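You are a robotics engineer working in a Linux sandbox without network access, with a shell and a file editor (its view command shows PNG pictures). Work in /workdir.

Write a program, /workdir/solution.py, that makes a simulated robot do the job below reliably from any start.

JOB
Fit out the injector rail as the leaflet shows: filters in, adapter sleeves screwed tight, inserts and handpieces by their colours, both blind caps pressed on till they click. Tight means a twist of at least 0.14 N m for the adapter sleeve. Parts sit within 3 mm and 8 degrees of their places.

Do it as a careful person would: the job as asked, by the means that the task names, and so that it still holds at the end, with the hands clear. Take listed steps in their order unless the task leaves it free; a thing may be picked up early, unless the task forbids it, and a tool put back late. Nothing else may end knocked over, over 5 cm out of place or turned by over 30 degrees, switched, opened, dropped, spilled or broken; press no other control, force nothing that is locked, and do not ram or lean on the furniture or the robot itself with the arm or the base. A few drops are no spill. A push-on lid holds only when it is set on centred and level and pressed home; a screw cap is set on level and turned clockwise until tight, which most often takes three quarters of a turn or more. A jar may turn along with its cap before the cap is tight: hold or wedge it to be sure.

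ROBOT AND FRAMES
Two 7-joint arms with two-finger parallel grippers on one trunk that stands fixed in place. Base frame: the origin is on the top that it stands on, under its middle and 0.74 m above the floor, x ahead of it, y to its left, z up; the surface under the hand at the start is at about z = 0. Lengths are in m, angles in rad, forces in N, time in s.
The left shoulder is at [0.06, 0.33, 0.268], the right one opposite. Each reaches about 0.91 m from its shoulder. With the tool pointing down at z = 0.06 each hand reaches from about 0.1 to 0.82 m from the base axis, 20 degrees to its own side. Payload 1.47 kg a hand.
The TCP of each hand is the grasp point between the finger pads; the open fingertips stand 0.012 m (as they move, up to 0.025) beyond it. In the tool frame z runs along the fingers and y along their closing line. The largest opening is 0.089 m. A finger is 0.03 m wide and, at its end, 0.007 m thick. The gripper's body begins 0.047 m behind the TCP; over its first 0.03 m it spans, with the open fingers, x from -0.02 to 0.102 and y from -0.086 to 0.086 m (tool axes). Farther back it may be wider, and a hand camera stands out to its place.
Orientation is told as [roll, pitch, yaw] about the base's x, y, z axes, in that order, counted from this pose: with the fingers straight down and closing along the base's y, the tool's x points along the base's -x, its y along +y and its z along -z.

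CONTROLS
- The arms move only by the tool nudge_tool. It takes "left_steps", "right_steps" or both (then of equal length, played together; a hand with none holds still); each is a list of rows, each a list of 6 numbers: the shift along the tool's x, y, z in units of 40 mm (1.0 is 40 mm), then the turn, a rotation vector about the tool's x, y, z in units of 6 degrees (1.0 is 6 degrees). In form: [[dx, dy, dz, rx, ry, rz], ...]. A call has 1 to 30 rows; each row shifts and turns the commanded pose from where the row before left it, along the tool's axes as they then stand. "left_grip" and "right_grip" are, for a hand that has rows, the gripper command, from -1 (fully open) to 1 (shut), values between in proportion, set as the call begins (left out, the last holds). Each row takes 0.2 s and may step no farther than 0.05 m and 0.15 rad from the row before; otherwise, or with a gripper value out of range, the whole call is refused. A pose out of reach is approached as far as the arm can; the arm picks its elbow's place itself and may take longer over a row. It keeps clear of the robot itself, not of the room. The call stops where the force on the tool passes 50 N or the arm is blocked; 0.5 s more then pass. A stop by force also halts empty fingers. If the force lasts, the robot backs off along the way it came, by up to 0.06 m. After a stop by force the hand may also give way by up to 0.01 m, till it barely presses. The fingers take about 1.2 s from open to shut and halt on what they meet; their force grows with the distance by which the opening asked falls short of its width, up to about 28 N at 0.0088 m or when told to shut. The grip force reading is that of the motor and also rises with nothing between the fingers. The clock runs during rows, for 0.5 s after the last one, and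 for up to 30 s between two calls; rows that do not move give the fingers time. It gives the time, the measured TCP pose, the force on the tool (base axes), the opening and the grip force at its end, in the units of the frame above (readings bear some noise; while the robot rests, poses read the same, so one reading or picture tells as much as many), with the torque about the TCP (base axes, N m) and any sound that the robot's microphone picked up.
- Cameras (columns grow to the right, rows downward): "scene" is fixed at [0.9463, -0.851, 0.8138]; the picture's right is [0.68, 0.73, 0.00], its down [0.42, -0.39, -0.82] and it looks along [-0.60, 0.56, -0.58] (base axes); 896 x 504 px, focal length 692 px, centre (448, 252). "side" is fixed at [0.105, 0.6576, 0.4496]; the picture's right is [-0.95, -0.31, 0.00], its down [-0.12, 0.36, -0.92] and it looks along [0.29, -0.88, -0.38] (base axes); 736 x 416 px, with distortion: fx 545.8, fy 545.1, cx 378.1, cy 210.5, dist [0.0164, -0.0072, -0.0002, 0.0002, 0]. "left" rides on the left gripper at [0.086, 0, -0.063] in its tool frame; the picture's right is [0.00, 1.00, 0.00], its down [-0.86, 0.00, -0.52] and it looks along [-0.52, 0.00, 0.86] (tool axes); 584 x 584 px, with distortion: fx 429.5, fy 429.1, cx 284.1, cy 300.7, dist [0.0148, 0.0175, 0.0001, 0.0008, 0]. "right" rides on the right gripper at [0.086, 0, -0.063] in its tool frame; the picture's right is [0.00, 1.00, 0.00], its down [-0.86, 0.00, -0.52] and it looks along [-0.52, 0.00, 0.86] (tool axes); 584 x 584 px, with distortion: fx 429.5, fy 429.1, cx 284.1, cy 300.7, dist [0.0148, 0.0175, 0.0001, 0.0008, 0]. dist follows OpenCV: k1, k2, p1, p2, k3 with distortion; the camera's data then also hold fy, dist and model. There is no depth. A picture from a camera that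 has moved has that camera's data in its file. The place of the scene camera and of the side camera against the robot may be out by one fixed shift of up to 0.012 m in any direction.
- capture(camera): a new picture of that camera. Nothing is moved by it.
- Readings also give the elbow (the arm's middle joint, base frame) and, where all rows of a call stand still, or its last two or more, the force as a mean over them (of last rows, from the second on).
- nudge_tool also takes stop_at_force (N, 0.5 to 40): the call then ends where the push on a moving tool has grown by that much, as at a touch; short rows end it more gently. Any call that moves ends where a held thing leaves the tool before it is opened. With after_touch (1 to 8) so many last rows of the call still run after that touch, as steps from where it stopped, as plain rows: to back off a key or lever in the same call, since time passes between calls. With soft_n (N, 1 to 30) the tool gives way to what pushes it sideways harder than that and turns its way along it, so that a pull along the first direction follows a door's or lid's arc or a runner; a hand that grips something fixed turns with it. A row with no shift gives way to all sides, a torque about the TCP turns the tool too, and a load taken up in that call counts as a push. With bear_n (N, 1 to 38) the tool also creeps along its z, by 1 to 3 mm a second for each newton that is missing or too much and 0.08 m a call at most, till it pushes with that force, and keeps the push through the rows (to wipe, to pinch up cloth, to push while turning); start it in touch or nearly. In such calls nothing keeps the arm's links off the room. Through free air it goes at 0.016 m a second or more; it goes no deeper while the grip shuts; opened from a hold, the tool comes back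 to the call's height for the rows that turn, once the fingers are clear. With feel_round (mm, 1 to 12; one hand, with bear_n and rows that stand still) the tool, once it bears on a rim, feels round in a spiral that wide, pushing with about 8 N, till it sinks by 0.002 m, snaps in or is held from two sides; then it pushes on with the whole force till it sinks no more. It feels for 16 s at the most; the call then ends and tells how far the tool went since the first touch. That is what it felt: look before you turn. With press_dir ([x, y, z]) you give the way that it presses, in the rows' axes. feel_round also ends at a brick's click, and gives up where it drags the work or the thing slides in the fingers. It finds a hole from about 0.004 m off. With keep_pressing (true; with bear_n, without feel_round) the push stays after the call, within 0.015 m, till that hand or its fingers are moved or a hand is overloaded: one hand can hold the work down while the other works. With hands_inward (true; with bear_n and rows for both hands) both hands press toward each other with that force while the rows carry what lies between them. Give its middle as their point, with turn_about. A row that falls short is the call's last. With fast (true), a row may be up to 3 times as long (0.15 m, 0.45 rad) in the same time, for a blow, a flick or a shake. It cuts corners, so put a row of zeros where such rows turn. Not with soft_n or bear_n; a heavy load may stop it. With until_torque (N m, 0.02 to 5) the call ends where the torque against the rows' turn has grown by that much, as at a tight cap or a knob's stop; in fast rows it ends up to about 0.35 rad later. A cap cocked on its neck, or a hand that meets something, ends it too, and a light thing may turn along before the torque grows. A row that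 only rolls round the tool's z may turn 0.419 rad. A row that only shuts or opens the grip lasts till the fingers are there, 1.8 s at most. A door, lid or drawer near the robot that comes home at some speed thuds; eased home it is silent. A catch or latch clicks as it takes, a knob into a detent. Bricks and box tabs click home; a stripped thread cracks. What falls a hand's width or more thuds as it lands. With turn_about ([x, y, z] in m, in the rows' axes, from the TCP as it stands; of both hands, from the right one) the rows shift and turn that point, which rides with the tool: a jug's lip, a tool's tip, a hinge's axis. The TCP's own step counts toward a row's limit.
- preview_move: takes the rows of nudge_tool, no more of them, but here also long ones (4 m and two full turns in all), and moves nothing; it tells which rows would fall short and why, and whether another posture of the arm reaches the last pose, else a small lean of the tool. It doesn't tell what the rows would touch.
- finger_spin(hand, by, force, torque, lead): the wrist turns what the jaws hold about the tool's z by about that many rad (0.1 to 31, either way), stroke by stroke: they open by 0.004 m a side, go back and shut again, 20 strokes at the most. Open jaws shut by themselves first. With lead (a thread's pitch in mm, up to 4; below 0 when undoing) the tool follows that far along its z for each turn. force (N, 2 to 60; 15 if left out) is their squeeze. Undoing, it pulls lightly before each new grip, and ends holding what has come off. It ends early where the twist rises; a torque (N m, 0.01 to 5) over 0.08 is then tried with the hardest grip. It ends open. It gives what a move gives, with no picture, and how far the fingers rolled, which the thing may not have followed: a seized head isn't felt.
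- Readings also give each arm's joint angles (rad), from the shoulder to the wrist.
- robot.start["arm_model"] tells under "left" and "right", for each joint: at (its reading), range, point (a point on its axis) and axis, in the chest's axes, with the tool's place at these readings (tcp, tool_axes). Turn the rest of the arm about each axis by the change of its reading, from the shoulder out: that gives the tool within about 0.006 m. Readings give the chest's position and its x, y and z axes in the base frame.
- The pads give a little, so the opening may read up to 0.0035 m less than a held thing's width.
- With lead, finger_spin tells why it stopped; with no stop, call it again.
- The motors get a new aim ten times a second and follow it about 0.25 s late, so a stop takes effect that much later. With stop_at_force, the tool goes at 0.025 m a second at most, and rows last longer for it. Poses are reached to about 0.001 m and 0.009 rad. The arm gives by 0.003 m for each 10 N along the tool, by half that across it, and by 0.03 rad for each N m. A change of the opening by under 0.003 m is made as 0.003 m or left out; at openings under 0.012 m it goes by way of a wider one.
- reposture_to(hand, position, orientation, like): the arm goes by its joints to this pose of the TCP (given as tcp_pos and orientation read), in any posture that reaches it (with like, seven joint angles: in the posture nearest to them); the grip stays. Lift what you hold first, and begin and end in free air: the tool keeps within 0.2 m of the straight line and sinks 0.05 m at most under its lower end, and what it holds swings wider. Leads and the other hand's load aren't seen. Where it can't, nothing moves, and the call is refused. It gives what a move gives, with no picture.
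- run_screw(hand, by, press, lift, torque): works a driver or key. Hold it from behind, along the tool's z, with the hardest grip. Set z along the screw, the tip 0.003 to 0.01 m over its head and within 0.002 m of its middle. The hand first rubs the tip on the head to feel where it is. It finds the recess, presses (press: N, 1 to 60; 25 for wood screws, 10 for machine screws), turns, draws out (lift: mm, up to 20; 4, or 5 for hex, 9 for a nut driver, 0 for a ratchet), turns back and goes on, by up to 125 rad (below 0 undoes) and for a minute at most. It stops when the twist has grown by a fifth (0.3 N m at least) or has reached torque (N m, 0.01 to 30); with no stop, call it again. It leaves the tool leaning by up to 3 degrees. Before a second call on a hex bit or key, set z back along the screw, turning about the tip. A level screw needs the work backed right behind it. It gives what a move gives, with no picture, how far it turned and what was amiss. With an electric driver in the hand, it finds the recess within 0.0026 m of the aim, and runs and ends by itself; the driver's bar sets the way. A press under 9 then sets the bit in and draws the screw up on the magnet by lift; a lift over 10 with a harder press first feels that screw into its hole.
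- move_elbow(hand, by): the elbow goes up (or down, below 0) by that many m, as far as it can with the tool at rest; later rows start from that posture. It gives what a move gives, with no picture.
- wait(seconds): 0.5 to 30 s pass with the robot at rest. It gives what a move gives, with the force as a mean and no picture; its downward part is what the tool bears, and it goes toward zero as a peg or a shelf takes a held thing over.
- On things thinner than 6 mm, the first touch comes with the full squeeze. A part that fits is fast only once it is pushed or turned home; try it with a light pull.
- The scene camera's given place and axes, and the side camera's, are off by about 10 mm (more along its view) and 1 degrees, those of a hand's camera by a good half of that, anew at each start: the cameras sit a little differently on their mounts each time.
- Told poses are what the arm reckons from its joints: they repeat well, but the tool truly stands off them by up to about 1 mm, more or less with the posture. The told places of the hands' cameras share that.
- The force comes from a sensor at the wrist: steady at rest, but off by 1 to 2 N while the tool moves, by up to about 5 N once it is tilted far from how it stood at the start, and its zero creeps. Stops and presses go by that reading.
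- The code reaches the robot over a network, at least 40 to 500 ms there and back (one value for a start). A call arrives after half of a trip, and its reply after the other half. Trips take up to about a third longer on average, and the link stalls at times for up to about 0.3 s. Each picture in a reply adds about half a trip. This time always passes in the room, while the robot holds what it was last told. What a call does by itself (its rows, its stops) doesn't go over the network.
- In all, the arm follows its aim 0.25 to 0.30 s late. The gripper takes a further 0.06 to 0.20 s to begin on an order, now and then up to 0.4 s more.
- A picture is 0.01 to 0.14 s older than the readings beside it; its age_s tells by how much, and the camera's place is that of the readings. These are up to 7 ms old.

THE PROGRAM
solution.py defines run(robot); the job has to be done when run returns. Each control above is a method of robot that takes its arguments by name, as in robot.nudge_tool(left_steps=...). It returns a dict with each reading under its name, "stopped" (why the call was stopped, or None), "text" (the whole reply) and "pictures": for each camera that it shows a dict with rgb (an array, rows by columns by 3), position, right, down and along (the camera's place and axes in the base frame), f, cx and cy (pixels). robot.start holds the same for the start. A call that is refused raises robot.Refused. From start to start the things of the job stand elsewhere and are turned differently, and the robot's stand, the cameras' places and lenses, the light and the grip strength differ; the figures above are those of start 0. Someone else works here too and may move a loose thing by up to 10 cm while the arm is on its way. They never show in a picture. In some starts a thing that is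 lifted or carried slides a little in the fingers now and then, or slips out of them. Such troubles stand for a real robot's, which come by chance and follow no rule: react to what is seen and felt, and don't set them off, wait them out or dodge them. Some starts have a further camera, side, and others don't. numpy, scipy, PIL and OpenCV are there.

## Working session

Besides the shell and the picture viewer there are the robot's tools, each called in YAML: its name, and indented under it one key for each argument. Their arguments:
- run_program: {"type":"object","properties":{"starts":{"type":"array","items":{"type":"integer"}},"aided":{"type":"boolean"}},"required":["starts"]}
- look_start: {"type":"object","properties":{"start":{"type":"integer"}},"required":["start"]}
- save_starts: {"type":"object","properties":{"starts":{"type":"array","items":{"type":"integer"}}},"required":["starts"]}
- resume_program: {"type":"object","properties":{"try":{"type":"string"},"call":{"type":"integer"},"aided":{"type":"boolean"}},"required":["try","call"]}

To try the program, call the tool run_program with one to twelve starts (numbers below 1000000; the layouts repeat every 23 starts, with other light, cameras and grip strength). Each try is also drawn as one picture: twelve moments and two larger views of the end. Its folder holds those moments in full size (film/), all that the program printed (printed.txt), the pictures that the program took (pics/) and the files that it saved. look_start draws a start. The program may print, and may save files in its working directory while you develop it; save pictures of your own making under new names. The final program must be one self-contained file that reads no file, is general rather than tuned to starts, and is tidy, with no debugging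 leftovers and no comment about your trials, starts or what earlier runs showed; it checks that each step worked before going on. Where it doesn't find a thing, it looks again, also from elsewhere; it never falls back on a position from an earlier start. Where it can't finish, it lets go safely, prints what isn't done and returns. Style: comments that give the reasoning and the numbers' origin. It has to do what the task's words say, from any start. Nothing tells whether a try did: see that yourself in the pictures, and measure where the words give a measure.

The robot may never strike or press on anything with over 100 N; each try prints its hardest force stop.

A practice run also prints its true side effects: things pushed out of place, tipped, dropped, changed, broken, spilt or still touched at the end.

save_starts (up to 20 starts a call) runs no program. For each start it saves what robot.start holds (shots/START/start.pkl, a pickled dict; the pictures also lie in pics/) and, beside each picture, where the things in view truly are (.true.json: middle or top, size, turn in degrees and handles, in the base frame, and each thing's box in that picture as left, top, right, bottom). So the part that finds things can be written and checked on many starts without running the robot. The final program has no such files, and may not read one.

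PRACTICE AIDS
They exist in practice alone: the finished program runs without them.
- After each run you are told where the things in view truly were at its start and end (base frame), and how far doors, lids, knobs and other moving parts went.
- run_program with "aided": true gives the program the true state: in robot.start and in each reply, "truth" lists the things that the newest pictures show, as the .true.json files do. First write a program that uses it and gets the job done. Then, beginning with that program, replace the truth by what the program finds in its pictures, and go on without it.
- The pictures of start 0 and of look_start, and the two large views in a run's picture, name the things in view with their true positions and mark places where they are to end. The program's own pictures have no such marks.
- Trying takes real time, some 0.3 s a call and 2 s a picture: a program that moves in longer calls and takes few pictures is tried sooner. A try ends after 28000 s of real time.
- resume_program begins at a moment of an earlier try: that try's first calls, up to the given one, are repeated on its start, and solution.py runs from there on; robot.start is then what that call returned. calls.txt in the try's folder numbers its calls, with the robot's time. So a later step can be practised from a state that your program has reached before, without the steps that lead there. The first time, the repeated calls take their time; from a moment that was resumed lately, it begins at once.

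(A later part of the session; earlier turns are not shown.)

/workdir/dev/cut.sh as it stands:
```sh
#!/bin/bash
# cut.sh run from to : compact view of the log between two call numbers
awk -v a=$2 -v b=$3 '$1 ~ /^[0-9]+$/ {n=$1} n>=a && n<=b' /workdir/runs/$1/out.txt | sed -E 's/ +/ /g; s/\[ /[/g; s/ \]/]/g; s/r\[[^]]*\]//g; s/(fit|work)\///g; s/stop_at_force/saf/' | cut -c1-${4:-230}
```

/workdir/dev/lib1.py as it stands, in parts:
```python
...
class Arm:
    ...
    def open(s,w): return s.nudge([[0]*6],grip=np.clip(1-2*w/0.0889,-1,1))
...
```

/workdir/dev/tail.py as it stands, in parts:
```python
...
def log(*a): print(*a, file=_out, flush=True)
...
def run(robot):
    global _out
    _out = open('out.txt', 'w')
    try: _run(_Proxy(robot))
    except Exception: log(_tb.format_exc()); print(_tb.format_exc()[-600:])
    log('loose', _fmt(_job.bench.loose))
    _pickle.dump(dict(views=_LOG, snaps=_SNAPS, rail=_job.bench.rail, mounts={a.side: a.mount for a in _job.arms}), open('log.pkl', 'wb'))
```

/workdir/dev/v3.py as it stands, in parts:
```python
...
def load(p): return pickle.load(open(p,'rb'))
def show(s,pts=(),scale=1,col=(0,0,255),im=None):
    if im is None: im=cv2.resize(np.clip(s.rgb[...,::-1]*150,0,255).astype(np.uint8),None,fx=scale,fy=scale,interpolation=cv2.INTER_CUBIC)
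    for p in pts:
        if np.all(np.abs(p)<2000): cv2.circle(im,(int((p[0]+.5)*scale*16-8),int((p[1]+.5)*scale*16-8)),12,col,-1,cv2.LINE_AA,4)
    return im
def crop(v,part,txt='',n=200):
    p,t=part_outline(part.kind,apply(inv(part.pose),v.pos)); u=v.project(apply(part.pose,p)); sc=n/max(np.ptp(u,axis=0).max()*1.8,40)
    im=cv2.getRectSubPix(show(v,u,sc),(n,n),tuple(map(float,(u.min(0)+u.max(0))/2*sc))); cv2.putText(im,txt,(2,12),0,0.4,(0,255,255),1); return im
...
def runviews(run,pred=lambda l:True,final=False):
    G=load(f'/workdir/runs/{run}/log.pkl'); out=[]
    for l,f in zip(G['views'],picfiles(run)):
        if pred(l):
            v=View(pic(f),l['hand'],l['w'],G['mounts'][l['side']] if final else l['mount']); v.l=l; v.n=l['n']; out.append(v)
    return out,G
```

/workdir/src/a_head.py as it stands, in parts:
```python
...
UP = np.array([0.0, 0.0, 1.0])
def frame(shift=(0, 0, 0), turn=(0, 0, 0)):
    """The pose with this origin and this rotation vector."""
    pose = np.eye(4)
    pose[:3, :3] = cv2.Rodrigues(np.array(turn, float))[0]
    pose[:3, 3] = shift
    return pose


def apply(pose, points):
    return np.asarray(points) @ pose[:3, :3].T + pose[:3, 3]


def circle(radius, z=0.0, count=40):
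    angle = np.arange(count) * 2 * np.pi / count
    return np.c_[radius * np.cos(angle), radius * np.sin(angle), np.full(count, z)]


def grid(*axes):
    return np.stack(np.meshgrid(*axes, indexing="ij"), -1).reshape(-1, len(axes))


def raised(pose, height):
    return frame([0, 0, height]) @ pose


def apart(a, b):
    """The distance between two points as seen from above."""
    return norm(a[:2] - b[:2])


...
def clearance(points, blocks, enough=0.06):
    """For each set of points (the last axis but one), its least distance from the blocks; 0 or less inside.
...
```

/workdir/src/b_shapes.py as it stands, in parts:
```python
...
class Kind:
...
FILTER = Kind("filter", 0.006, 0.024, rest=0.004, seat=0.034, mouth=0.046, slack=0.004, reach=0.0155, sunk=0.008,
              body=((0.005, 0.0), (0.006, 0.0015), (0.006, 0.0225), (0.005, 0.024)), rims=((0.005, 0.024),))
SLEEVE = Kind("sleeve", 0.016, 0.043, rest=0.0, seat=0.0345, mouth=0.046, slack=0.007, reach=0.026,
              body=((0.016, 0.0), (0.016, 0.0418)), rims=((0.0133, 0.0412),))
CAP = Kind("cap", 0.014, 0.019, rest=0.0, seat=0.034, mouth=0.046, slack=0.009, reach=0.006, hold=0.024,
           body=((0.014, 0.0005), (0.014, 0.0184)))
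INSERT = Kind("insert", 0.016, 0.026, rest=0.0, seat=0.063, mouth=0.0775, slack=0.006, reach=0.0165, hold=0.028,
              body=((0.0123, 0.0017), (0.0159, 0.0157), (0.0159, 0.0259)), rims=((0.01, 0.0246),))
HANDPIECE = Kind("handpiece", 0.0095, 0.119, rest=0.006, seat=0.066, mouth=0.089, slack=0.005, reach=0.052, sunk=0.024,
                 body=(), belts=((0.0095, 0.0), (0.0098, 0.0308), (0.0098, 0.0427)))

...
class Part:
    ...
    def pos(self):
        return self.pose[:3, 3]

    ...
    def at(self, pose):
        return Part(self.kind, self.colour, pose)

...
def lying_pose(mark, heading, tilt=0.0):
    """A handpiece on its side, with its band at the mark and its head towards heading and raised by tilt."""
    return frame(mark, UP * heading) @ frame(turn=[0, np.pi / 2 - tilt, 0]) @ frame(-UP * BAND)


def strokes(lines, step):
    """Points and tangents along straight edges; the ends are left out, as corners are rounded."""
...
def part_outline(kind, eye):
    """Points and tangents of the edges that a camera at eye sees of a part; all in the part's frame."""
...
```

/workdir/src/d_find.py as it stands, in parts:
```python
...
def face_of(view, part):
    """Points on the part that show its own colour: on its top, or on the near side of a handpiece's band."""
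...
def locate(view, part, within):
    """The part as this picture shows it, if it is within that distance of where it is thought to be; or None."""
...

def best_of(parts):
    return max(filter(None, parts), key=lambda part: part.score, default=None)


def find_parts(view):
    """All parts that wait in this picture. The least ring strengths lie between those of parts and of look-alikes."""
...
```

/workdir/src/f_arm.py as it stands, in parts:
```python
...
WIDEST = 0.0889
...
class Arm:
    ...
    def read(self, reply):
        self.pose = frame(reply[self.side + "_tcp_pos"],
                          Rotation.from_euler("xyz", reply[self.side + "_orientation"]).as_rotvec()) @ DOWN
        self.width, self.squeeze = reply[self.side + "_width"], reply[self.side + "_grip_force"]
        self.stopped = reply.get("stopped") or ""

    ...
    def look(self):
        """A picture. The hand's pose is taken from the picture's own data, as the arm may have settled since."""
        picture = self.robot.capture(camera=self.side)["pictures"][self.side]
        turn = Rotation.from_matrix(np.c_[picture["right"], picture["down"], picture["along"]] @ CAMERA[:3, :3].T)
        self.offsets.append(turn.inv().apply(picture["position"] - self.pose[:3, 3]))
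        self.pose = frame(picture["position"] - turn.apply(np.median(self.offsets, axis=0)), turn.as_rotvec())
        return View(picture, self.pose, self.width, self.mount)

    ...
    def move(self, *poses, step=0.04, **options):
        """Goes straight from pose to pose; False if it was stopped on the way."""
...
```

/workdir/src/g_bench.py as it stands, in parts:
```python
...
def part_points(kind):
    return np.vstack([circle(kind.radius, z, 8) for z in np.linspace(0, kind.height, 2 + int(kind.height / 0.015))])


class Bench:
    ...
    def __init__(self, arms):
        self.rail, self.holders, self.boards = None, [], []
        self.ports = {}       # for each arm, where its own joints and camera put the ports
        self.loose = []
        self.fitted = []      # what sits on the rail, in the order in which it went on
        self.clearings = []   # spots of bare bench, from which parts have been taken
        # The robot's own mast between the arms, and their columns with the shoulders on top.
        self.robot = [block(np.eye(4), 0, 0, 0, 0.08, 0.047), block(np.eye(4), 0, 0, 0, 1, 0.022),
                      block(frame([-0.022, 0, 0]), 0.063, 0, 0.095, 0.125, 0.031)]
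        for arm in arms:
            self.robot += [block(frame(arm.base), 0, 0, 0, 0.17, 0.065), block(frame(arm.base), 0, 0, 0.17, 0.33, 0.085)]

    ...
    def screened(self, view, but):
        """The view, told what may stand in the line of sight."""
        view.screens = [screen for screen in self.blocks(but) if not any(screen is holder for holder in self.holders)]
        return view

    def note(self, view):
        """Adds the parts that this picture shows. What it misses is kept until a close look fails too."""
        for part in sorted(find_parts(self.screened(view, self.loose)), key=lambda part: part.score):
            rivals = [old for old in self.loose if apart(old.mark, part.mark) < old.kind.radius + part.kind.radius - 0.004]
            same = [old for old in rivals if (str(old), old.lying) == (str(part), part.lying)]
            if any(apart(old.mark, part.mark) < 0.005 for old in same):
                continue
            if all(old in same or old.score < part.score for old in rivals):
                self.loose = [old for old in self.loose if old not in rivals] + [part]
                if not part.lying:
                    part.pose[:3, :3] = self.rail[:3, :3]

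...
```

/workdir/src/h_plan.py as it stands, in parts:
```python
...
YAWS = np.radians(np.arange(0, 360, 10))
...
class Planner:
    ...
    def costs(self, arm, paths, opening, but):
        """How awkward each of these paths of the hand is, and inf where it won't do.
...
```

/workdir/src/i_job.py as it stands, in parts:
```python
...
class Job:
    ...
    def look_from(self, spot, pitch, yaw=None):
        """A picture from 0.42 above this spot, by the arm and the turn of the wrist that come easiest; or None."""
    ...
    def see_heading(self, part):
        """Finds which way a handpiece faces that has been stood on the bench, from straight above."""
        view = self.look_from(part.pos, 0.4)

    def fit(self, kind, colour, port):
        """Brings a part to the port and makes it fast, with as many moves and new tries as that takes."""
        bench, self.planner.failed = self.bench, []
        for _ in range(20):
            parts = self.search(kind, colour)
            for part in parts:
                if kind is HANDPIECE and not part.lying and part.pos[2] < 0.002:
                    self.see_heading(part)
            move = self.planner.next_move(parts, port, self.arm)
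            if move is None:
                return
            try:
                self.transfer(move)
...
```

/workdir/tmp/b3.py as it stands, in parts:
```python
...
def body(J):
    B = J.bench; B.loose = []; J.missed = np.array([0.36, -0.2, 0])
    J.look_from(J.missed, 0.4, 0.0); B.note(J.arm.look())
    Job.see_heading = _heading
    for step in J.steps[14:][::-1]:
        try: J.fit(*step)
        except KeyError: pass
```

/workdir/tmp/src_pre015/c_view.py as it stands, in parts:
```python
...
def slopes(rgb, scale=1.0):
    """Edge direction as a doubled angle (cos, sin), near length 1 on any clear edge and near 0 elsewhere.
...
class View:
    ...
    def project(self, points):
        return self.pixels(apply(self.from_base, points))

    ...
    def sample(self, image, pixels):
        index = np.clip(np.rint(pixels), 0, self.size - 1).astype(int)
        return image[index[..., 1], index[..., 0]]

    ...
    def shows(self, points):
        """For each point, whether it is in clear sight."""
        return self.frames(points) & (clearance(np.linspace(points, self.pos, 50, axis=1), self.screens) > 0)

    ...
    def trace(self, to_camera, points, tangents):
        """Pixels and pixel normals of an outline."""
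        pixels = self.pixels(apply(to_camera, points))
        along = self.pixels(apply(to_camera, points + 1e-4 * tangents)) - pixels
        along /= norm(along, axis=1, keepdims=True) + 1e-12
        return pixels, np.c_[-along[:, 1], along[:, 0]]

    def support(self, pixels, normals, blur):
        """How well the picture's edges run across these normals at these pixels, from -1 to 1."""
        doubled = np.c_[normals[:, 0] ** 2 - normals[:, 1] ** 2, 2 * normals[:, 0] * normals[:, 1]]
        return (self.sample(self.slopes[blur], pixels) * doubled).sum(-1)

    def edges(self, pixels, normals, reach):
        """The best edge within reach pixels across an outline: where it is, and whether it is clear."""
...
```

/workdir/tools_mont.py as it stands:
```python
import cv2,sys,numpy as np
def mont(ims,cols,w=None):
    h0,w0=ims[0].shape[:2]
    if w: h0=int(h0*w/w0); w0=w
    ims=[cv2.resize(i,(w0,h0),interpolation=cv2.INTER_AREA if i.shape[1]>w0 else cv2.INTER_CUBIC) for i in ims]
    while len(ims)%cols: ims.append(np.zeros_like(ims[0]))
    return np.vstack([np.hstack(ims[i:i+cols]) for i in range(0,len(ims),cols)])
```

View /workdir/tmp/m0.png

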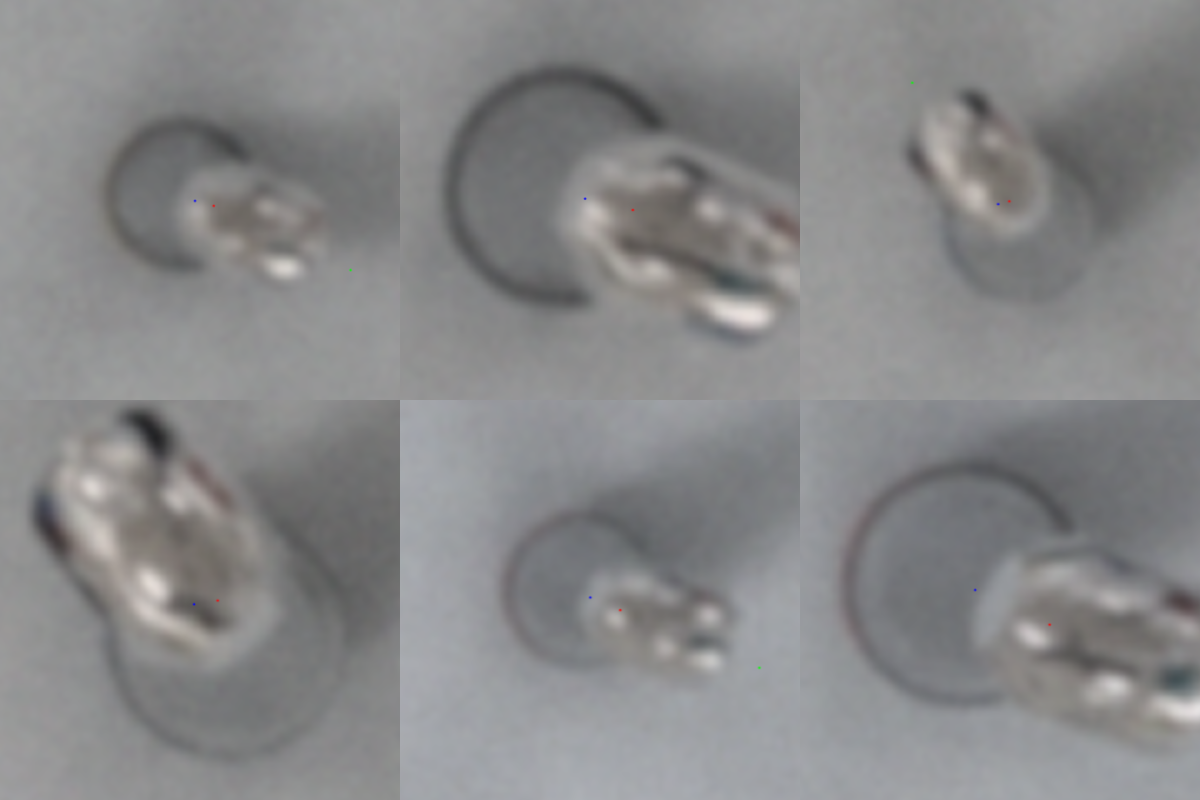

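```bash
cd /workdir/dev && cat > t25.py <<'E'
from v3 import *
def head_heading(view, part, half=0.0047, z=0.11):
    ring = circle(0.0098, 0.043)
    open_side = ring[:, 0] > -0.004
    sides = strokes([[(0.0, y, z-0.006), (-0.016, y, z+0.004)] for y in (-half, half)], 0.001)
    points, tangents = np.vstack([ring[open_side], sides[0]]), np.vstack([np.cross(UP, ring)[open_side] / 0.0098, sides[1]])
    span = np.arange(-0.005, 0.0051, 0.0004); shifts = grid(span, span, [0])
    res=[]
    for heading in np.radians(np.arange(0, 360, 2)):
        pose = frame(part.pos, UP * heading)
        _, normals = view.trace(view.from_base @ pose, points, tangents)
        s = view.support(view.project(apply(pose, points) + shifts[:, None]), normals, 0.5).mean(1)
        res.append((s.max(), heading, shifts[s.argmax()]))
    s,h,sh=max(res,key=lambda r:r[0])
    return s,h,sh,apply(frame(part.pos+sh,UP*h),points)
if __name__=='__main__':
    V,G=runviews('015_start103',lambda l:l['n'] in (38,40,116,118,166,168))
    T={38:(0.2418,0.1577,125),116:(0.1682,0.0624,-110),166:(0.4038,-0.0785,108)}
    ims=[]
    for v in V:
        x,y,t=T.get(v.n) or T[v.n-2]; part=Part(HANDPIECE,'red',frame([x,y,0]))
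        for half in (0.004,0.0053,0.0047):
            s,h,sh,p=head_heading(v,part,half); print(v.n,half,f'{s:.2f}',np.round((np.degrees(h)-t)%360-180,1),sh*1e3)
        c=v.project(p.mean(0)); im=show(v,v.project(p),6); ims.append(cv2.getRectSubPix(im,(400,400),tuple(map(float,c*6))))
    cv2.imwrite('/workdir/tmp/m0.png',mont(ims,3,330))
E
python3 t25.py
```

```text
38 0.004 0.62 15.0 [ 0.2 -1.   0. ]
38 0.0053 0.56 7.0 [ 0.6 -1.4  0. ]
38 0.0047 0.53 19.0 [ 0.6 -0.6  0. ]
40 0.004 0.64 13.0 [ 0.6 -1.4  0. ]
40 0.0053 0.58 3.0 [ 0.6 -1.4  0. ]
40 0.0047 0.62 7.0 [ 0.6 -1.4  0. ]
116 0.004 0.46 -10.0 [0.6 0.6 0. ]
116 0.0053 0.50 -12.0 [0.6 1.8 0. ]
116 0.0047 0.52 -8.0 [0.6 1.8 0. ]
118 0.004 0.48 -8.0 [0.6 0.2 0. ]
118 0.0053 0.47 -10.0 [1.  2.2 0. ]
118 0.0047 0.46 -4.0 [0.6 2.6 0. ]
166 0.004 0.43 22.0 [-0.2  3.   0. ]
166 0.0053 0.46 2.0 [-0.6  3.4  0. ]
166 0.0047 0.45 -2.0 [-0.6  3.   0. ]
168 0.004 0.55 10.0 [-0.2  4.2  0. ]
168 0.0053 0.55 2.0 [-0.2  3.   0. ]
168 0.0047 0.57 -2.0 [-0.2  3.4  0. ]
```

View /workdir/tmp/m0.png

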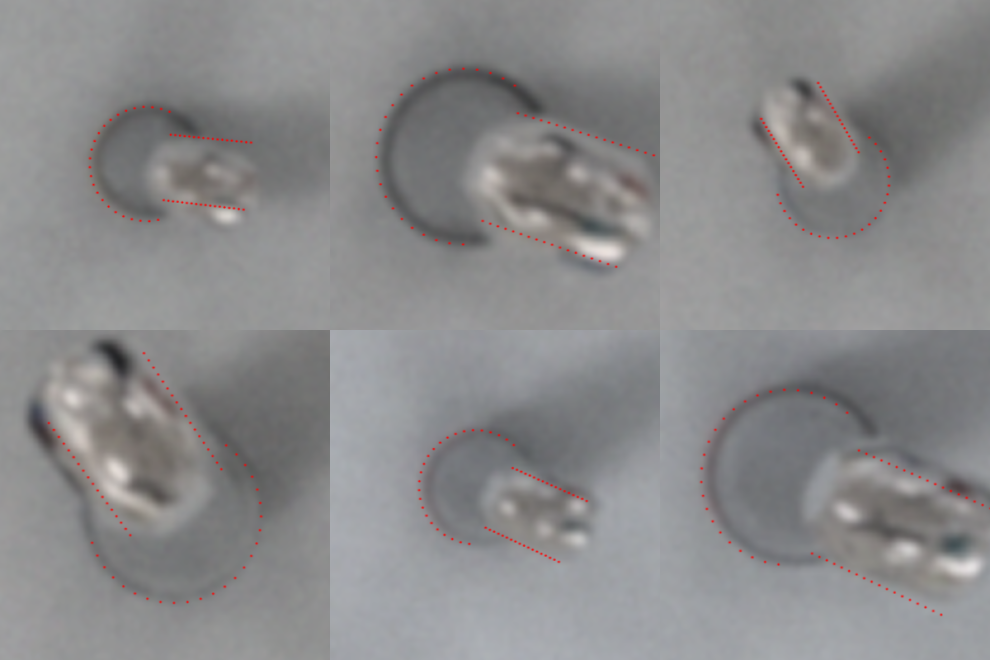

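```bash
cd /workdir/dev && cat > t26.py <<'E'
from v3 import *
def head_heading(view, part, blur=1.5, r0=0.005, r1=0.016):
    rings = view.rings(0.04, 0.009, 0.0106, 0.1, part.pos, 0.02)
    axis = rings[0][1]*[1,1,0]
    busy = cv2.GaussianBlur(norm(view.slopes[0.5], axis=2), (0, 0), blur)
    patch = grid(np.linspace(-r1, -r0, 12), np.linspace(-0.0045, 0.0045, 10), [0.11])
    headings = np.radians(np.arange(0, 360, 2))
    m = np.array([view.sample(busy, view.project(apply(frame(axis, UP * h), patch))).mean() for h in headings])
    w = np.maximum(m - 0.8*m.max(), 0)
    return rings[0][0], m.max(), np.angle(w @ np.exp(1j*headings)), axis
if __name__=='__main__':
    V,G=runviews('015_start103',lambda l:l['n'] in (38,40,116,118,166,168))
    T={38:(0.2418,0.1577,125),116:(0.1682,0.0624,-110),166:(0.4038,-0.0785,108)}
    for v in V:
        x,y,t=T.get(v.n) or T[v.n-2]; part=Part(HANDPIECE,'red',frame([x,y,0]))
        for a in ((1.5,0.005,0.016),(0.5,0.008,0.016),(1,0.010,0.017)):
            s,m,h,ax=head_heading(v,part,*a); print(v.n,a,f'{s:.2f} {m:.2f}',np.round((np.degrees(h)-t)%360-180,1),(ax-part.pos)*1e3)
E
python3 t26.py
```

```text
38 (1.5, 0.005, 0.016) 0.48 0.44 41.1 [ 0.1357 -0.763   0.    ]
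38 (0.5, 0.008, 0.016) 0.48 0.43 32.3 [ 0.1357 -0.763   0.    ]
38 (1, 0.01, 0.017) 0.48 0.40 16.8 [ 0.1357 -0.763   0.    ]
40 (1.5, 0.005, 0.016) 0.45 0.49 2.9 [ 0.4405 -1.2915  0.    ]
40 (0.5, 0.008, 0.016) 0.45 0.51 2.2 [ 0.4405 -1.2915  0.    ]
40 (1, 0.01, 0.017) 0.45 0.45 0.6 [ 0.4405 -1.2915  0.    ]
116 (1.5, 0.005, 0.016) 0.29 0.60 0.1 [0.7019 2.0186 0.    ]
116 (0.5, 0.008, 0.016) 0.29 0.64 1.0 [0.7019 2.0186 0.    ]
116 (1, 0.01, 0.017) 0.29 0.60 -0.5 [0.7019 2.0186 0.    ]
118 (1.5, 0.005, 0.016) 0.27 0.63 1.2 [0.9556 2.598  0.    ]
118 (0.5, 0.008, 0.016) 0.27 0.68 1.8 [0.9556 2.598  0.    ]
118 (1, 0.01, 0.017) 0.27 0.66 0.2 [0.9556 2.598  0.    ]
166 (1.5, 0.005, 0.016) 0.42 0.51 13.6 [-0.2839  3.6013  0.    ]
166 (0.5, 0.008, 0.016) 0.42 0.52 10.2 [-0.2839  3.6013  0.    ]
166 (1, 0.01, 0.017) 0.42 0.51 12.4 [-0.2839  3.6013  0.    ]
168 (1.5, 0.005, 0.016) 0.47 0.53 9.8 [-0.2537  3.6083  0.    ]
168 (0.5, 0.008, 0.016) 0.47 0.54 9.0 [-0.2537  3.6083  0.    ]
168 (1, 0.01, 0.017) 0.47 0.48 10.3 [-0.2537  3.6083  0.    ]
```

```bash
cd /workdir/dev && cat > t27.py <<'E'
from v3 import *
V,G=runviews('015_start103',lambda l:l['n'] in (125,140,146,152))
P={125:(0.3949,-0.1614,-16),140:(0.4038,-0.0785,80),146:(0.403,-0.0778,80),152:(0.403,-0.0778,80)}
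ims=[]
ll=looks_like
def looks_like(view,part):
    r=ll(view,part); face=apply(part.pose, face_of(view, part))
    print('  ',view.n,part.mark,np.degrees(part.heading).round(),f'{part.score:.2f}',r,view.at(view.colours[part.colour], face).mean(),view.sample(view.colours[part.colour], view.project(face + 0.014 * part.pose[:3, 2])).mean())
    ims.append(crop(view,part,str(view.n),400)); return r
import v3; v3.looks_like=looks_like
for v in V:
    x,y,h=P[v.n]; locate(v,Part(HANDPIECE,'red',lying_pose(np.array([x,y,0.0095]),np.radians(h))),0.008)
cv2.imwrite('/workdir/tmp/m0.png',mont(ims,4,350))
E
python3 t27.py
```

```text
   125 [ 0.3951 -0.1617  0.0095] -16.0 0.58 True 0.9333333333333333 0.0
   140 [ 0.4033 -0.0775  0.0095] 80.0 0.65 True 0.9333333333333333 0.0
   146 [ 0.403  -0.0778  0.0095] 80.0 0.73 True 1.0 0.0
   152 [ 0.4034 -0.0779  0.0095] 80.0 0.69 True 1.0 0.0
```

View /workdir/tmp/m0.png

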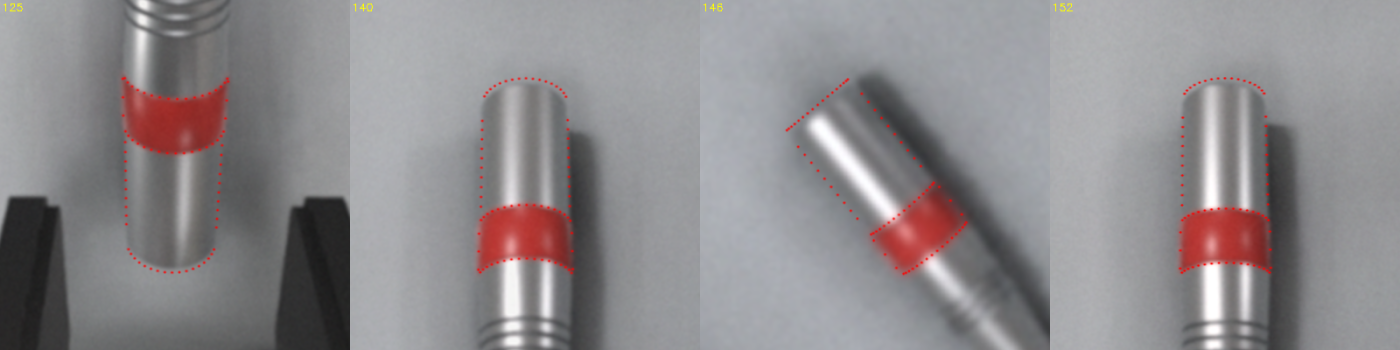

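```bash
cd /workdir/dev && cat > t28.py <<'E'
from v3 import *
import v3
def bench_of(run,n=None):
    G=load(f'/workdir/runs/{run}/log.pkl'); s=int(run.split('start')[1])
    class R: start=load(f'/workdir/shots/{s%23}/start.pkl')
    J=Job(R); B=J.bench; S=G['snaps'][max(G['snaps']) if n is None else n]; B.rail=G['rail']
    K = {k.name: k for k in (FILTER, SLEEVE, CAP, INSERT, HANDPIECE)}; P = lambda ps: [Part(K[k], c, p, s) for k, c, p, s in ps]
    B.loose, B.fitted, B.holders, B.boards, B.clearings = P(S['loose']), P(S['fitted']), S['holders'], S['boards'], S['clearings']
    B.ports = {a: S['ports'][a.side] for a in J.arms}
    for a in J.arms: a.mount=G['mounts'][a.side]
    return J,B
if __name__=='__main__':
    J,B=bench_of('015_start103')
    V,G=runviews('015_start103',lambda l:l['n'] in (140,152))
    for v in V:
        B.screened(v,B.loose); print(v.pos,[round(float(clearance(np.array([v.pos]),[b])),4) for b in B.boards])
        for h in (79,79.5,80,80.3,81):
            p=Part(HANDPIECE,'red',lying_pose(np.array([0.4038,-0.0785,0.0095]),np.radians(h)))
            r=locate(v,p,0.008); print(v.n,h,v.shows(apply(p.pose,part_points(HANDPIECE))).mean(),r and (r.mark,r.score))
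E
python3 t28.py
```

```text
[ 0.4219 -0.0009  0.1765] [0.06]
140 79 1.0 (array([ 0.4033, -0.0775,  0.0095]), 0.6493506493506493)
140 79.5 1.0 (array([ 0.4033, -0.0775,  0.0095]), 0.6493506493506493)
140 80 1.0 (array([ 0.4033, -0.0775,  0.0095]), 0.6493506493506493)
140 80.3 1.0 (array([ 0.4033, -0.0775,  0.0095]), 0.6493506493506493)
140 81 1.0 (array([ 0.4033, -0.0775,  0.0095]), 0.6493506493506493)
[ 0.4172 -0.022   0.1764] [0.06]
152 79 1.0 (array([ 0.4034, -0.0779,  0.0095]), 0.6883116883116883)
152 79.5 1.0 (array([ 0.4034, -0.0779,  0.0095]), 0.6883116883116883)
152 80 1.0 (array([ 0.4034, -0.0779,  0.0095]), 0.7012987012987013)
152 80.3 1.0 (array([ 0.4034, -0.0779,  0.0095]), 0.6883116883116883)
152 81 1.0 (array([ 0.4034, -0.0779,  0.0095]), 0.7012987012987013)
```

```bash
cd /workdir && cat src/[a-y]_*.py > tmp/cur.py && diff <(head -n $(wc -l < tmp/cur.py) runs/015_start103/solution.py) tmp/cur.py; grep -n "note +" runs/015_start103/out.txt | sed -E 's/ +/ /g' | cut -c1-260; dev/cut.sh 015_start103 41 80 200
```

```text
4: note + (<red handpiece [ 0.3949 -0.1614 0.0095] 0.49 ~h-16 t0> <yellow handpiece [ 0.3037 -0.3599 0.0095] 0.62 ~h-175 t0> <blue handpiece [ 0.3949 -0.1285 0.0095] 0.62 ~h-0 t0>) - () 2.4s
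9: note + () - () 1.2s
30: note + (<green handpiece [ 0.3026 -0.1061 0.0095] 0.53 ~h90 t0> <filter [ 0.4576 -0.1784 0.004 ] 0.88>) - () 2.4s
59: note + () - () 1.6s
76: note + (<green handpiece [ 0.3052 -0.1315 0.0095] 0.51 ~h87 t0>) - (<green handpiece [ 0.3176 -0.132 0.0095] 0.00 ~h90 t0>) 2.4s
84: note + (<cap [-0.0351 0.0965 0. ] 0.77>) - () 2.6s
100: note + (<green handpiece [ 0.2964 -0.131 0.0095] 0.55 ~h91 t0>) - (<green handpiece [ 0.3023 -0.132 0.0095] 0.78 ~h89 t0>) 1.6s
110: note + () - () 1.7s
127: note + () - () 1.6s
148: note + () - () 1.7s
177: note + () - () 2.0s
197: note + () - () 1.6s
210: note + (<red handpiece [ 0.403 -0.0778 0.0095] 0.71 ~h80 t0>) - () 1.6s
215: note + () - () 1.6s
41 1194s l take/bring/rise [0.269 0.2056 0.3301] w 0.0884 0.0 F [0.3 0.1 0.2] q7 -1.6 
42 1197s l transfer/take/bring/reposture [0.3585 -0.0838 0.3302] w 0.0884 0.1 F [0.3 0.3 0.3] q7 -0.6 
43 look l pose-aim [0.1 -0.6 0.2] [-0. -0. 1.]
 note + () - () 1.6s
45 1201s l transfer/take/open_to {'left_grip': 0.46} [0.3581 -0.0827 0.3304] w 0.0244 0.1 F [0. 0.1 0.4] q7 -0.6 
46 1203s l take/go [0.3471 -0.0828 0.0779] w 0.0244 0.0 F [1. 0.5 0.5] q7 -0.8 
47 look l pose-aim [-0.2 0.3 -0.5] [-0. 0. 0.]
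 locate (view <green handpiece [0.3026 -0.1061 0.0095] 0.53 ~h90 t0> 0.0080) -> <green handpiece [0.3031 -0.1058 0.0095] 0.70 ~h91 t0> 0.1s
48 1207s l take/feel {'saf': 4.0} [0.3171 -0.0823 0.033] w 0.0244 0.2 F [0.3 0.4 0.1] q7 -0.8 
49 1209s l transfer/take/open_to {'left_grip': 1.0} [0.3171 -0.0823 0.0331] w 0.016 27.9 F [0.3 0.3 0.2] q7 -0.8 
 take -> ([0.3179 -0.0824 0.0617] [0.3328 -0.1089 0.0327]) 2.0s
50 1211s l transfer/feel {'saf': 10} [0.3327 -0.1085 0.0331] w 0.016 28.2 F [0.3 0. 0.1] q7 -0.8 
 transfer -> None 2.0s
51 1212s l let_go/open_to {'left_grip': 0.46} [0.3328 -0.1087 0.0332] w 0.0239 0.0 F [0.2 0.5 0.1] q7 -0.8 
52 1214s l let_go [0.3623 -0.1084 0.0783] w 0.0239 0.1 F [-0.1 0.2 0.3] q7 -0.8 
 search -> (<green handpiece [0.3176 -0.132 0.0095] 0.00 ~h90 t0>) 0.0s
 next_move ( (<green handpiece [0.3176 -0.132 0.0095] 0.00 ~h90 t0>) 3 left) -> Move(left <green handpiece [0.3176 -0.132 0.0095] 0.00 ~h90 t0> y90p-0r18 -> <green handpiece [0.3176 -0.162 0.0095] 0.0
53 1217s l take/bring/rise [0.362 -0.1091 0.3293] w 0.0239 0.0 F [0.1 0.5 0.3] q7 -0.6 
54 1218s l transfer/take/bring/reposture [0.3482 -0.1097 0.3297] w 0.0239 0.2 F [0.6 0.3 0.2] q7 -0.6 
55 look l pose-aim [-0.1 -0.9 -0.4] [-1. 1. 1.]
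 note + (<green handpiece [0.3052 -0.1315 0.0095] 0.51 ~h87 t0>) - (<green handpiece [0.3176 -0.132 0.0095] 0.00 ~h90 t0>) 2.4s
 take SETBACK things have been moved
 transfer SETBACK things have been moved
 search -> (<green handpiece [0.3052 -0.1315 0.0095] 0.51 ~h87 t0>) 0.0s
 next_move ( (<green handpiece [0.3052 -0.1315 0.0095] 0.51 ~h87 t0>) 3 left) -> Move(right <green handpiece [0.3052 -0.1315 0.0095] 0.51 ~h87 t0> y87p0r33 -> <green handpiece [0.3302 -0.1748 0.0095] 
56 1224s l take/bring/park/reposture [0.299 0.4996 0.3594] w 0.0239 0.0 F [0.7 0.1 0.2] q7 -0.6 
57 1228s r transfer/take/bring/reposture [0.3608 -0.1512 0.3298] w 0.0332 0.0 F [-0.2 0.9 -0.3] q7 2.0 
58 look r pose-aim [0.7 0.2 -0.1] [1. -1. -3.]
 note + (<cap [-0.0351 0.0965 0.] 0.77>) - () 2.6s
60 1232s r transfer/take/open_to {'right_grip': 0.46} [0.3596 -0.1511 0.3298] w 0.0239 0.1 F [-0.2 0.7 -0.3] q7 2.0 
61 1235s r take/go [0.3486 -0.1505 0.0773] w 0.0239 0.0 F [-0.3 1. 0.] q7 1.9 
62 look r pose-aim [-0.4 -0.1 -0.1] [2. -0. -3.]
 locate (view <green handpiece [0.3052 -0.1315 0.0095] 0.51 ~h87 t0> 0.0080) -> <green handpiece [0.3023 -0.132 0.0095] 0.78 ~h89 t0> 0.1s
63 1239s r take/feel {'saf': 4.0} [0.3175 -0.1487 0.0322] w 0.0239 0.0 F [0.1 0.9 -0.3] q7 1.8 
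64 1241s r transfer/take/open_to {'right_grip': 1.0} [0.3188 -0.1488 0.0341] w 0.0 21.3 F [0.6 1. 0.8] q7 1.8 stopped in row 1 (right hand): the held thing left the tool; the commanded pose is now the
65 1242s r transfer/take/open_to {'right_grip': 0.46} [0.3188 -0.1488 0.0341] w 0.0239 0.0 F [-0.1 0.9 0.] q7 1.8 
66 1244s r transfer/take [0.3617 -0.1507 0.0973] w 0.0239 0.1 F [-0.2 0.8 -0.3] q7 1.9 
 take SETBACK the fingers did not close on it
 transfer SETBACK the fingers did not close on it
 search -> (<green handpiece [0.3023 -0.132 0.0095] 0.78 ~h89 t0>) 0.0s
 next_move ( (<green handpiece [0.3023 -0.132 0.0095] 0.78 ~h89 t0>) 3 right) -> Move(right <green handpiece [0.3023 -0.132 0.0095] 0.78 ~h89 t0> y-91p0r-33 -> <green handpiece [0.3273 -0.1753 0.0095]
67 1247s r take/bring/rise [0.3604 -0.1512 0.3319] w 0.0239 0.2 F [-0.3 0.9 0.] q7 2.0 
68 1251s r transfer/take/bring/reposture [0.3581 -0.1497 0.3296] w 0.0239 0.0 F [-0.1 1. -0.2] q7 -1.2 
69 look r pose-aim [0. 0.2 -0.5] [1. 3. 1.]
 note + (<green handpiece [0.2964 -0.131 0.0095] 0.55 ~h91 t0>) - (<green handpiece [0.3023 -0.132 0.0095] 0.78 ~h89 t0>) 1.6s
 take SETBACK things have been moved
 transfer SETBACK things have been moved
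 search -> (<green handpiece [0.2964 -0.131 0.0095] 0.55 ~h91 t0>) 0.0s
 next_move ( (<green handpiece [0.2964 -0.131 0.0095] 0.55 ~h91 t0>) 3 right) -> None 0.4s
 fit ( handpiece green 3) -> None 11.8s
 search -> (<blue handpiece [0.3949 -0.1285 0.0095] 0.62 ~h-0 t0>) 0.0s
 next_move ( (<blue handpiece [0.3949 -0.1285 0.0095] 0.62 ~h-0 t0>) 2 right) -> Move(right <blue handpiece [0.3949 -0.1285 0.0095] 0.62 ~h-0 t0> y180p-0r33 -> <blue handpiece [0.3699 -0.0852 0.0095] 
70 1257s r transfer/take/bring/reposture [0.3784 -0.0721 0.3299] w 0.0239 0.0 F [-0.4 0.6 -0.3] q7 0.9 
71 look r pose-aim [-0.2 0.3 -0.3] [2. -1. 0.]
 note + () - () 1.7s
73 1261s r transfer/take/open_to {'right_grip': 0.46} [0.3784 -0.0723 0.3299] w 0.0239 0.1 F [-0.2 0.8 0.] q7 0.9 
74 1263s r take/go [0.3784 -0.0845 0.0775] w 0.0239 0.0 F [-0.1 1.2 0.] q7 1.0 
75 look r pose-aim [0.1 -0.4 -0.5] [2. -1. -0.]
 locate (view <blue handpiece [0.3949 -0.1285 0.0095] 0.62 ~h-0 t0> 0.0080) -> <blue handpiece [0.3953 -0.1277 0.0095] 0.74 ~h-2 t0> 0.1s
76 1267s r take/feel {'saf': 4.0} [0.379 -0.1125 0.0326] w 0.0239 0.1 F [-0.1 1.2 0.1] q7 1.0 
77 1268s r transfer/take/open_to {'right_grip': 1.0} [0.3791 -0.1125 0.0321] w 0.0172 28.4 F [-0.2 0.9 0.6] q7 1.0 
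 take -> ([0.379 -0.1121 0.0617] [0.3532 -0.0701 0.0327]) 2.0s
78 1272s r transfer/feel {'saf': 10} [0.3535 -0.0704 0.0323] w 0.0172 27.6 F [0.1 0.7 0.] q7 1.1 
 transfer -> None 2.0s
79 1273s r let_go/open_to {'right_grip': 0.46} [0.3535 -0.0703 0.0322] w 0.0239 0.0 F [-0.1 0.9 -0.2] q7 1.1 
80 1274s r let_go [0.3531 -0.0411 0.0776] w 0.0239 0.1 F [-0.3 0.8 0.2] q7 1.1 
 search -> (<blue handpiece [0.3699 -0.0852 0.0095] 0.00 ~h-0 t0>) 0.0s
 next_move ( (<blue handpiece [0.3699 -0.0852 0.0095] 0.00 ~h-0 t0>) 2 right) -> Move(right <blue handpiece [0.3699 -0.0852 0.0095] 0.00 ~h-0 t0> y180p0r0 -> <blue handpiece [0.4038 -0.0785 0.0095] 0.
```

```bash
cd /workdir && tail -1 runs/015_start103/out.txt | sed -E 's/ +/ /g'; cd dev; cat > t29.py <<'E'
from t28 import *
J,B=bench_of('015_start103')
V,G=runviews('015_start103',lambda l:l['n'] in (140,))
v=V[0]
B.loose=[Part(FILTER,'',frame([0.4576,-0.1784,0.004])),Part(HANDPIECE,'green',lying_pose(np.array([0.2964,-0.131,0.0095]),np.radians(91))),Part(HANDPIECE,'blue',frame([0.1682,0.0624,0]))]
B.screened(v,[]); print(B.clearings)
spot=min(B.clearings,key=lambda c:apart(c,np.array([0.4038,-0.0785])))
ll=v3.looks_like
def looks_like(view,part):
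    r=ll(view,part); face=apply(part.pose, face_of(view, part))
    print('  ',view.n,part.mark,np.degrees(part.heading).round(),f'{part.score:.2f}',r,view.at(view.colours[part.colour], face).mean(),view.sample(view.colours[part.colour], view.project(face + 0.014 * part.pose[:3, 2])).mean()); return r
v3.looks_like=looks_like
for dx in np.linspace(-0.003,0.003,13):
    p=Part(HANDPIECE,'red',lying_pose(spot+UP*0.0095+[dx,dx/2,0],YAWS[8])); locate(v,p,0.008)
E
python3 t29.py
```

```text
loose (<filter [ 0.4576 -0.1784 0.004 ] 0.88> <yellow handpiece [0.2418 0.1577 0. ] 0.00 h120 t90> <cap [-0.0351 0.0965 0. ] 0.77> <green handpiece [ 0.2964 -0.131 0.0095] 0.55 ~h91 t0> <blue handpiece [0.1682 0.0624 0. ] 0.00 h80 t90> <red handpiece [ 0.4038 -0.0785 0. ] 0.00 h-80 t90>)
[array([0.1682, 0.0624, 0.    ]), array([0.3506, 0.0013, 0.    ]), array([0.3137, 0.0755, 0.    ]), array([0.2418, 0.1577, 0.    ]), array([ 0.4038, -0.0785,  0.    ]), array([ 0.3784, -0.1326,  0.    ]), array([ 0.1778, -0.3192,  0.    ]), array([ 0.2106, -0.387 ,  0.    ]), array([ 0.3231, -0.4321,  0.    ]), array([ 0.2209, -0.4703,  0.    ])]
   140 [ 0.4033 -0.0776  0.0095] 80.0 0.65 True 0.9333333333333333 0.0
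   140 [ 0.4033 -0.0776  0.0095] 80.0 0.65 True 0.9333333333333333 0.0
   140 [ 0.4037 -0.0761  0.0114] 80.0 0.78 True 0.9 0.0
   140 [ 0.4033 -0.0776  0.0095] 80.0 0.65 True 0.9333333333333333 0.0
   140 [ 0.4033 -0.0776  0.0095] 80.0 0.65 True 0.9333333333333333 0.0
   140 [ 0.4033 -0.0776  0.0095] 80.0 0.65 True 0.9333333333333333 0.0
   140 [ 0.4036 -0.0763  0.0095] 80.0 0.44 False 0.9666666666666667 0.0
   140 [ 0.4033 -0.0776  0.0095] 80.0 0.65 True 0.9333333333333333 0.0
   140 [ 0.4033 -0.0775  0.0095] 80.0 0.65 True 0.9333333333333333 0.0
   140 [ 0.4033 -0.0776  0.0095] 80.0 0.65 True 0.9333333333333333 0.0
   140 [ 0.4037 -0.0761  0.0114] 80.0 0.78 True 0.9 0.0
   140 [ 0.4033 -0.0775  0.0095] 80.0 0.65 True 0.9333333333333333 0.0
   140 [ 0.4033 -0.0775  0.0095] 80.0 0.65 True 0.9333333333333333 0.0
```

```bash
cd /workdir/dev && cat > t30.py <<'E'
from v3 import *
V,G=runviews('015_start103',lambda l:l['n'] in (2,3,5,9,21,25,121,125,136,140,146,148,152,47,43,75,71))
V={v.n:v for v in V}
groups=[('red',(0.4033,-0.0776,80),(136,140,146,148,152)),('red',(0.3951,-0.1617,-16),(121,125)),('green',(0.3031,-0.1058,91),(43,47)),('blue',(0.3953,-0.1277,-2),(71,75))]
def outline(g,pose,v):
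    k=Kind('h',0.0095,0.119,0,0,0,0,0,body=(),belts=((g[0],g[1]),(g[2],0.0308),(g[2],g[3])))
    return k
def pts(g,pose,v,near):
    c=circle(1.0)[near]; al=np.cross(UP,c)
    return np.vstack([c*g[0]+UP*g[1],c*g[2]+UP*0.0308,c*g[2]+UP*g[3]]),np.vstack([al]*3)
for col,(x,y,h),ns in groups:
    X=np.array([x,y,0.0095,np.radians(h),0, 0.0095,0.001,0.0098,0.0427])
    for reach in (4,3,2):
        P=lambda X:lying_pose(X[:3],X[3],X[4]); M=[]
        for n in ns:
            v=V[n]; eye=apply(inv(P(X)),v.pos); near=circle(1.0)@eye>0.25*norm(eye[:2])
            p,t=pts(X[5:],P(X),v,near); px,nm=v.trace(v.from_base@P(X),p,t); f,c=v.edges(px,nm,reach); M.append((v,near,f,nm,c))
        def mis(Y): return np.r_[np.concatenate([((v.project(apply(P(Y),pts(Y[5:],None,v,near)[0]))-f)*nm).sum(1)[c] for v,near,f,nm,c in M]),(Y[5]-0.0095)/0.0002,(Y[7]-0.0098)/0.0002,(Y[3]-np.radians(h))/0.01,Y[4]/0.02]
        r=least_squares(mis,X,loss='soft_l1',x_scale=1e-3); X=r.x
    print(col,X,np.median(abs(r.fun)))
E
python3 t30.py
```

```text
red [ 0.4034 -0.0778  0.0093  1.3952 -0.0005  0.0094  0.0014  0.0096  0.0425] 0.29509561134903417
red [ 0.3942 -0.1615  0.0087 -0.2809 -0.0054  0.0095  0.0016  0.0094  0.0426] 0.13703482012866902
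green [ 0.3031 -0.1055  0.0091  1.5463  0.0087  0.0095  0.0004  0.0098  0.0427] 0.2729790327528444
blue [ 0.3945 -0.1282  0.0087 -0.0369 -0.0107  0.0095  0.0014  0.0097  0.0429] 0.17704512870651126
```

```bash
cd /workdir && sed -i 's/belts=((0.0095, 0.0), (0.0098, 0.0308)/belts=((0.0095, 0.0014), (0.0098, 0.0308)/' src/b_shapes.py && cd dev && python3 t29.py | tail -4 && cat > t31.py <<'E'
from t28 import *
J,B=bench_of('015_start103')
V,G=runviews('015_start103',lambda l:l['n'] in (21,58))
ims=[]
for v,p in zip(V,(Part(FILTER,'',frame([0.4576,-0.1784,0.004])),Part(CAP,'',frame([-0.0351,0.0965,0])))):
    B.screened(v,B.loose); q,t=part_outline(p.kind,apply(inv(p.pose),v.pos)); ims.append(show(v,v.project(apply(p.pose,q)))); print(v.pos,clearance(np.array([p.mark]),B.boards+B.robot))
cv2.imwrite('/workdir/tmp/m0.png',mont(ims,2,584))
E
python3 t31.py
```

```text
   140 [ 0.4033 -0.0776  0.0095] 80.0 0.85 True 0.9333333333333333 0.0
   140 [ 0.4033 -0.0776  0.0095] 80.0 0.85 True 0.9333333333333333 0.0
   140 [ 0.4033 -0.0776  0.0095] 80.0 0.85 True 0.9333333333333333 0.0
   140 [ 0.4033 -0.0776  0.0095] 80.0 0.85 True 0.9333333333333333 0.0
[0.3213 0.0587 0.4331] 0.022669845139272657
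[ 0.3913 -0.2427  0.3899] 0.055685247236397103
```

View /workdir/tmp/m0.png

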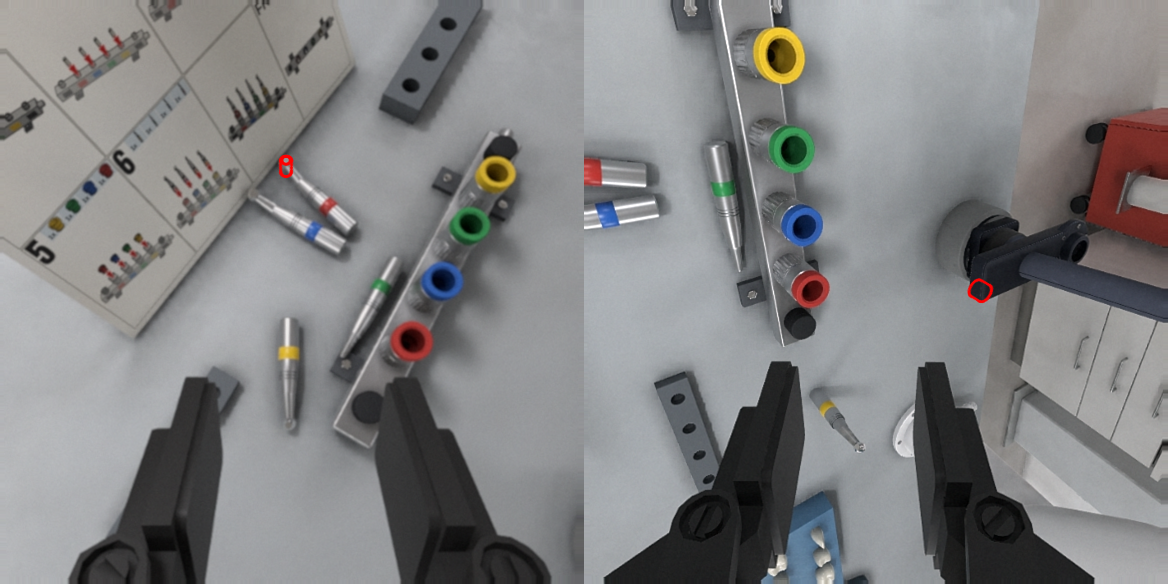

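```bash
cd /workdir && python3 - <<'E'
def sub(f,a,b):
    s=open(f).read(); assert s.count(a)==1,(f,a,s.count(a)); open(f,'w').write(s.replace(a,b))
sub('src/d_find.py','''def best_of(parts):''','''def seen_from_above(view, part):
    """The pose of an upright handpiece right under the camera: its glinting head sticks out over its round body."""
    bodies = view.rings(0.04, 0.009, 0.0106, 0.15, part.pos, 0.02)
    if not bodies:
        return part.pose
    poses = [frame([*bodies[0][1][:2], part.pos[2]], UP * heading) for heading in np.radians(np.arange(0, 360, 2))]
    head = grid(np.linspace(-0.017, -0.01, 12), np.linspace(-0.0045, 0.0045, 10), [0.11])
    glints = cv2.GaussianBlur(norm(view.slopes[0.5], axis=2), (0, 0), 1)
    match = view.sample(glints, view.project([apply(pose, head) for pose in poses])).mean(1)
    x, y, _ = np.maximum(match - 0.8 * match.max(), 0) @ np.array(poses)[:, :3, 0]
    return frame(poses[0][:3, 3], UP * np.arctan2(y, x))


def best_of(parts):''')
sub('src/i_job.py','''        view = self.look_from(part.pos, 0.4)

''','''        if self.look_from(part.pos, 0.4):
            low = raised(self.arm.aim, -0.13)
            if np.isfinite(self.planner.costs(self.arm, [[self.arm.aim, low]], WIDEST, [])[0]):
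                self.arm.move(low)
            part.pose = seen_from_above(self.arm.look(), part)

''')
sub('src/g_bench.py','''        self.loose = []
''','''        self.wanted = [FILTER, SLEEVE, CAP, INSERT, HANDPIECE]    # the kinds of which some are still to be fitted
        self.loose = []
''')
sub('src/g_bench.py','''        for part in sorted(find_parts(self.screened(view, self.loose)), key=lambda part: part.score):
''','''        found = [part for part in find_parts(self.screened(view, self.loose)) if part.kind in self.wanted]
        for part in sorted(found, key=lambda part: part.score):
''')
sub('src/i_job.py','''        bench, self.planner.failed = self.bench, []
''','''        bench, self.planner.failed = self.bench, []
        bench.wanted = {step[0] for step in self.steps if step not in self.done}
''')
E
sed -i 's/self.wanted = \[FILTER, SLEEVE, CAP, INSERT, HANDPIECE\] /self.wanted = {FILTER, SLEEVE, CAP, INSERT, HANDPIECE} /' src/g_bench.py
cd dev && python3 - <<'E'
from v3 import *
V,G=runviews('015_start103',lambda l:l['n'] in (38,40,116,118,166,168))
T={38:(0.2418,0.1577,125),116:(0.1682,0.0624,-110),166:(0.4038,-0.0785,108)}
for v in V:
    x,y,t=T.get(v.n) or T[v.n-2]; part=Part(HANDPIECE,'red',frame([x,y,0])); part.pose=seen_from_above(v,part); print(v.n,part.pos,(np.degrees(part.heading)-t)%360-180)
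E
cd .. && ./build.sh
```

```text
38 [0.2419 0.1569 0.    ] 16.83207030623049
40 [0.2422 0.1564 0.    ] 0.5533070432486511
116 [0.1689 0.0644 0.    ] -0.5391650077497161
118 [0.1692 0.065  0.    ] 0.19449830786925304
166 [ 0.4035 -0.0749  0.    ] 12.401257981548866
168 [ 0.4035 -0.0749  0.    ] 10.285756792234679
1692 solution.py
```

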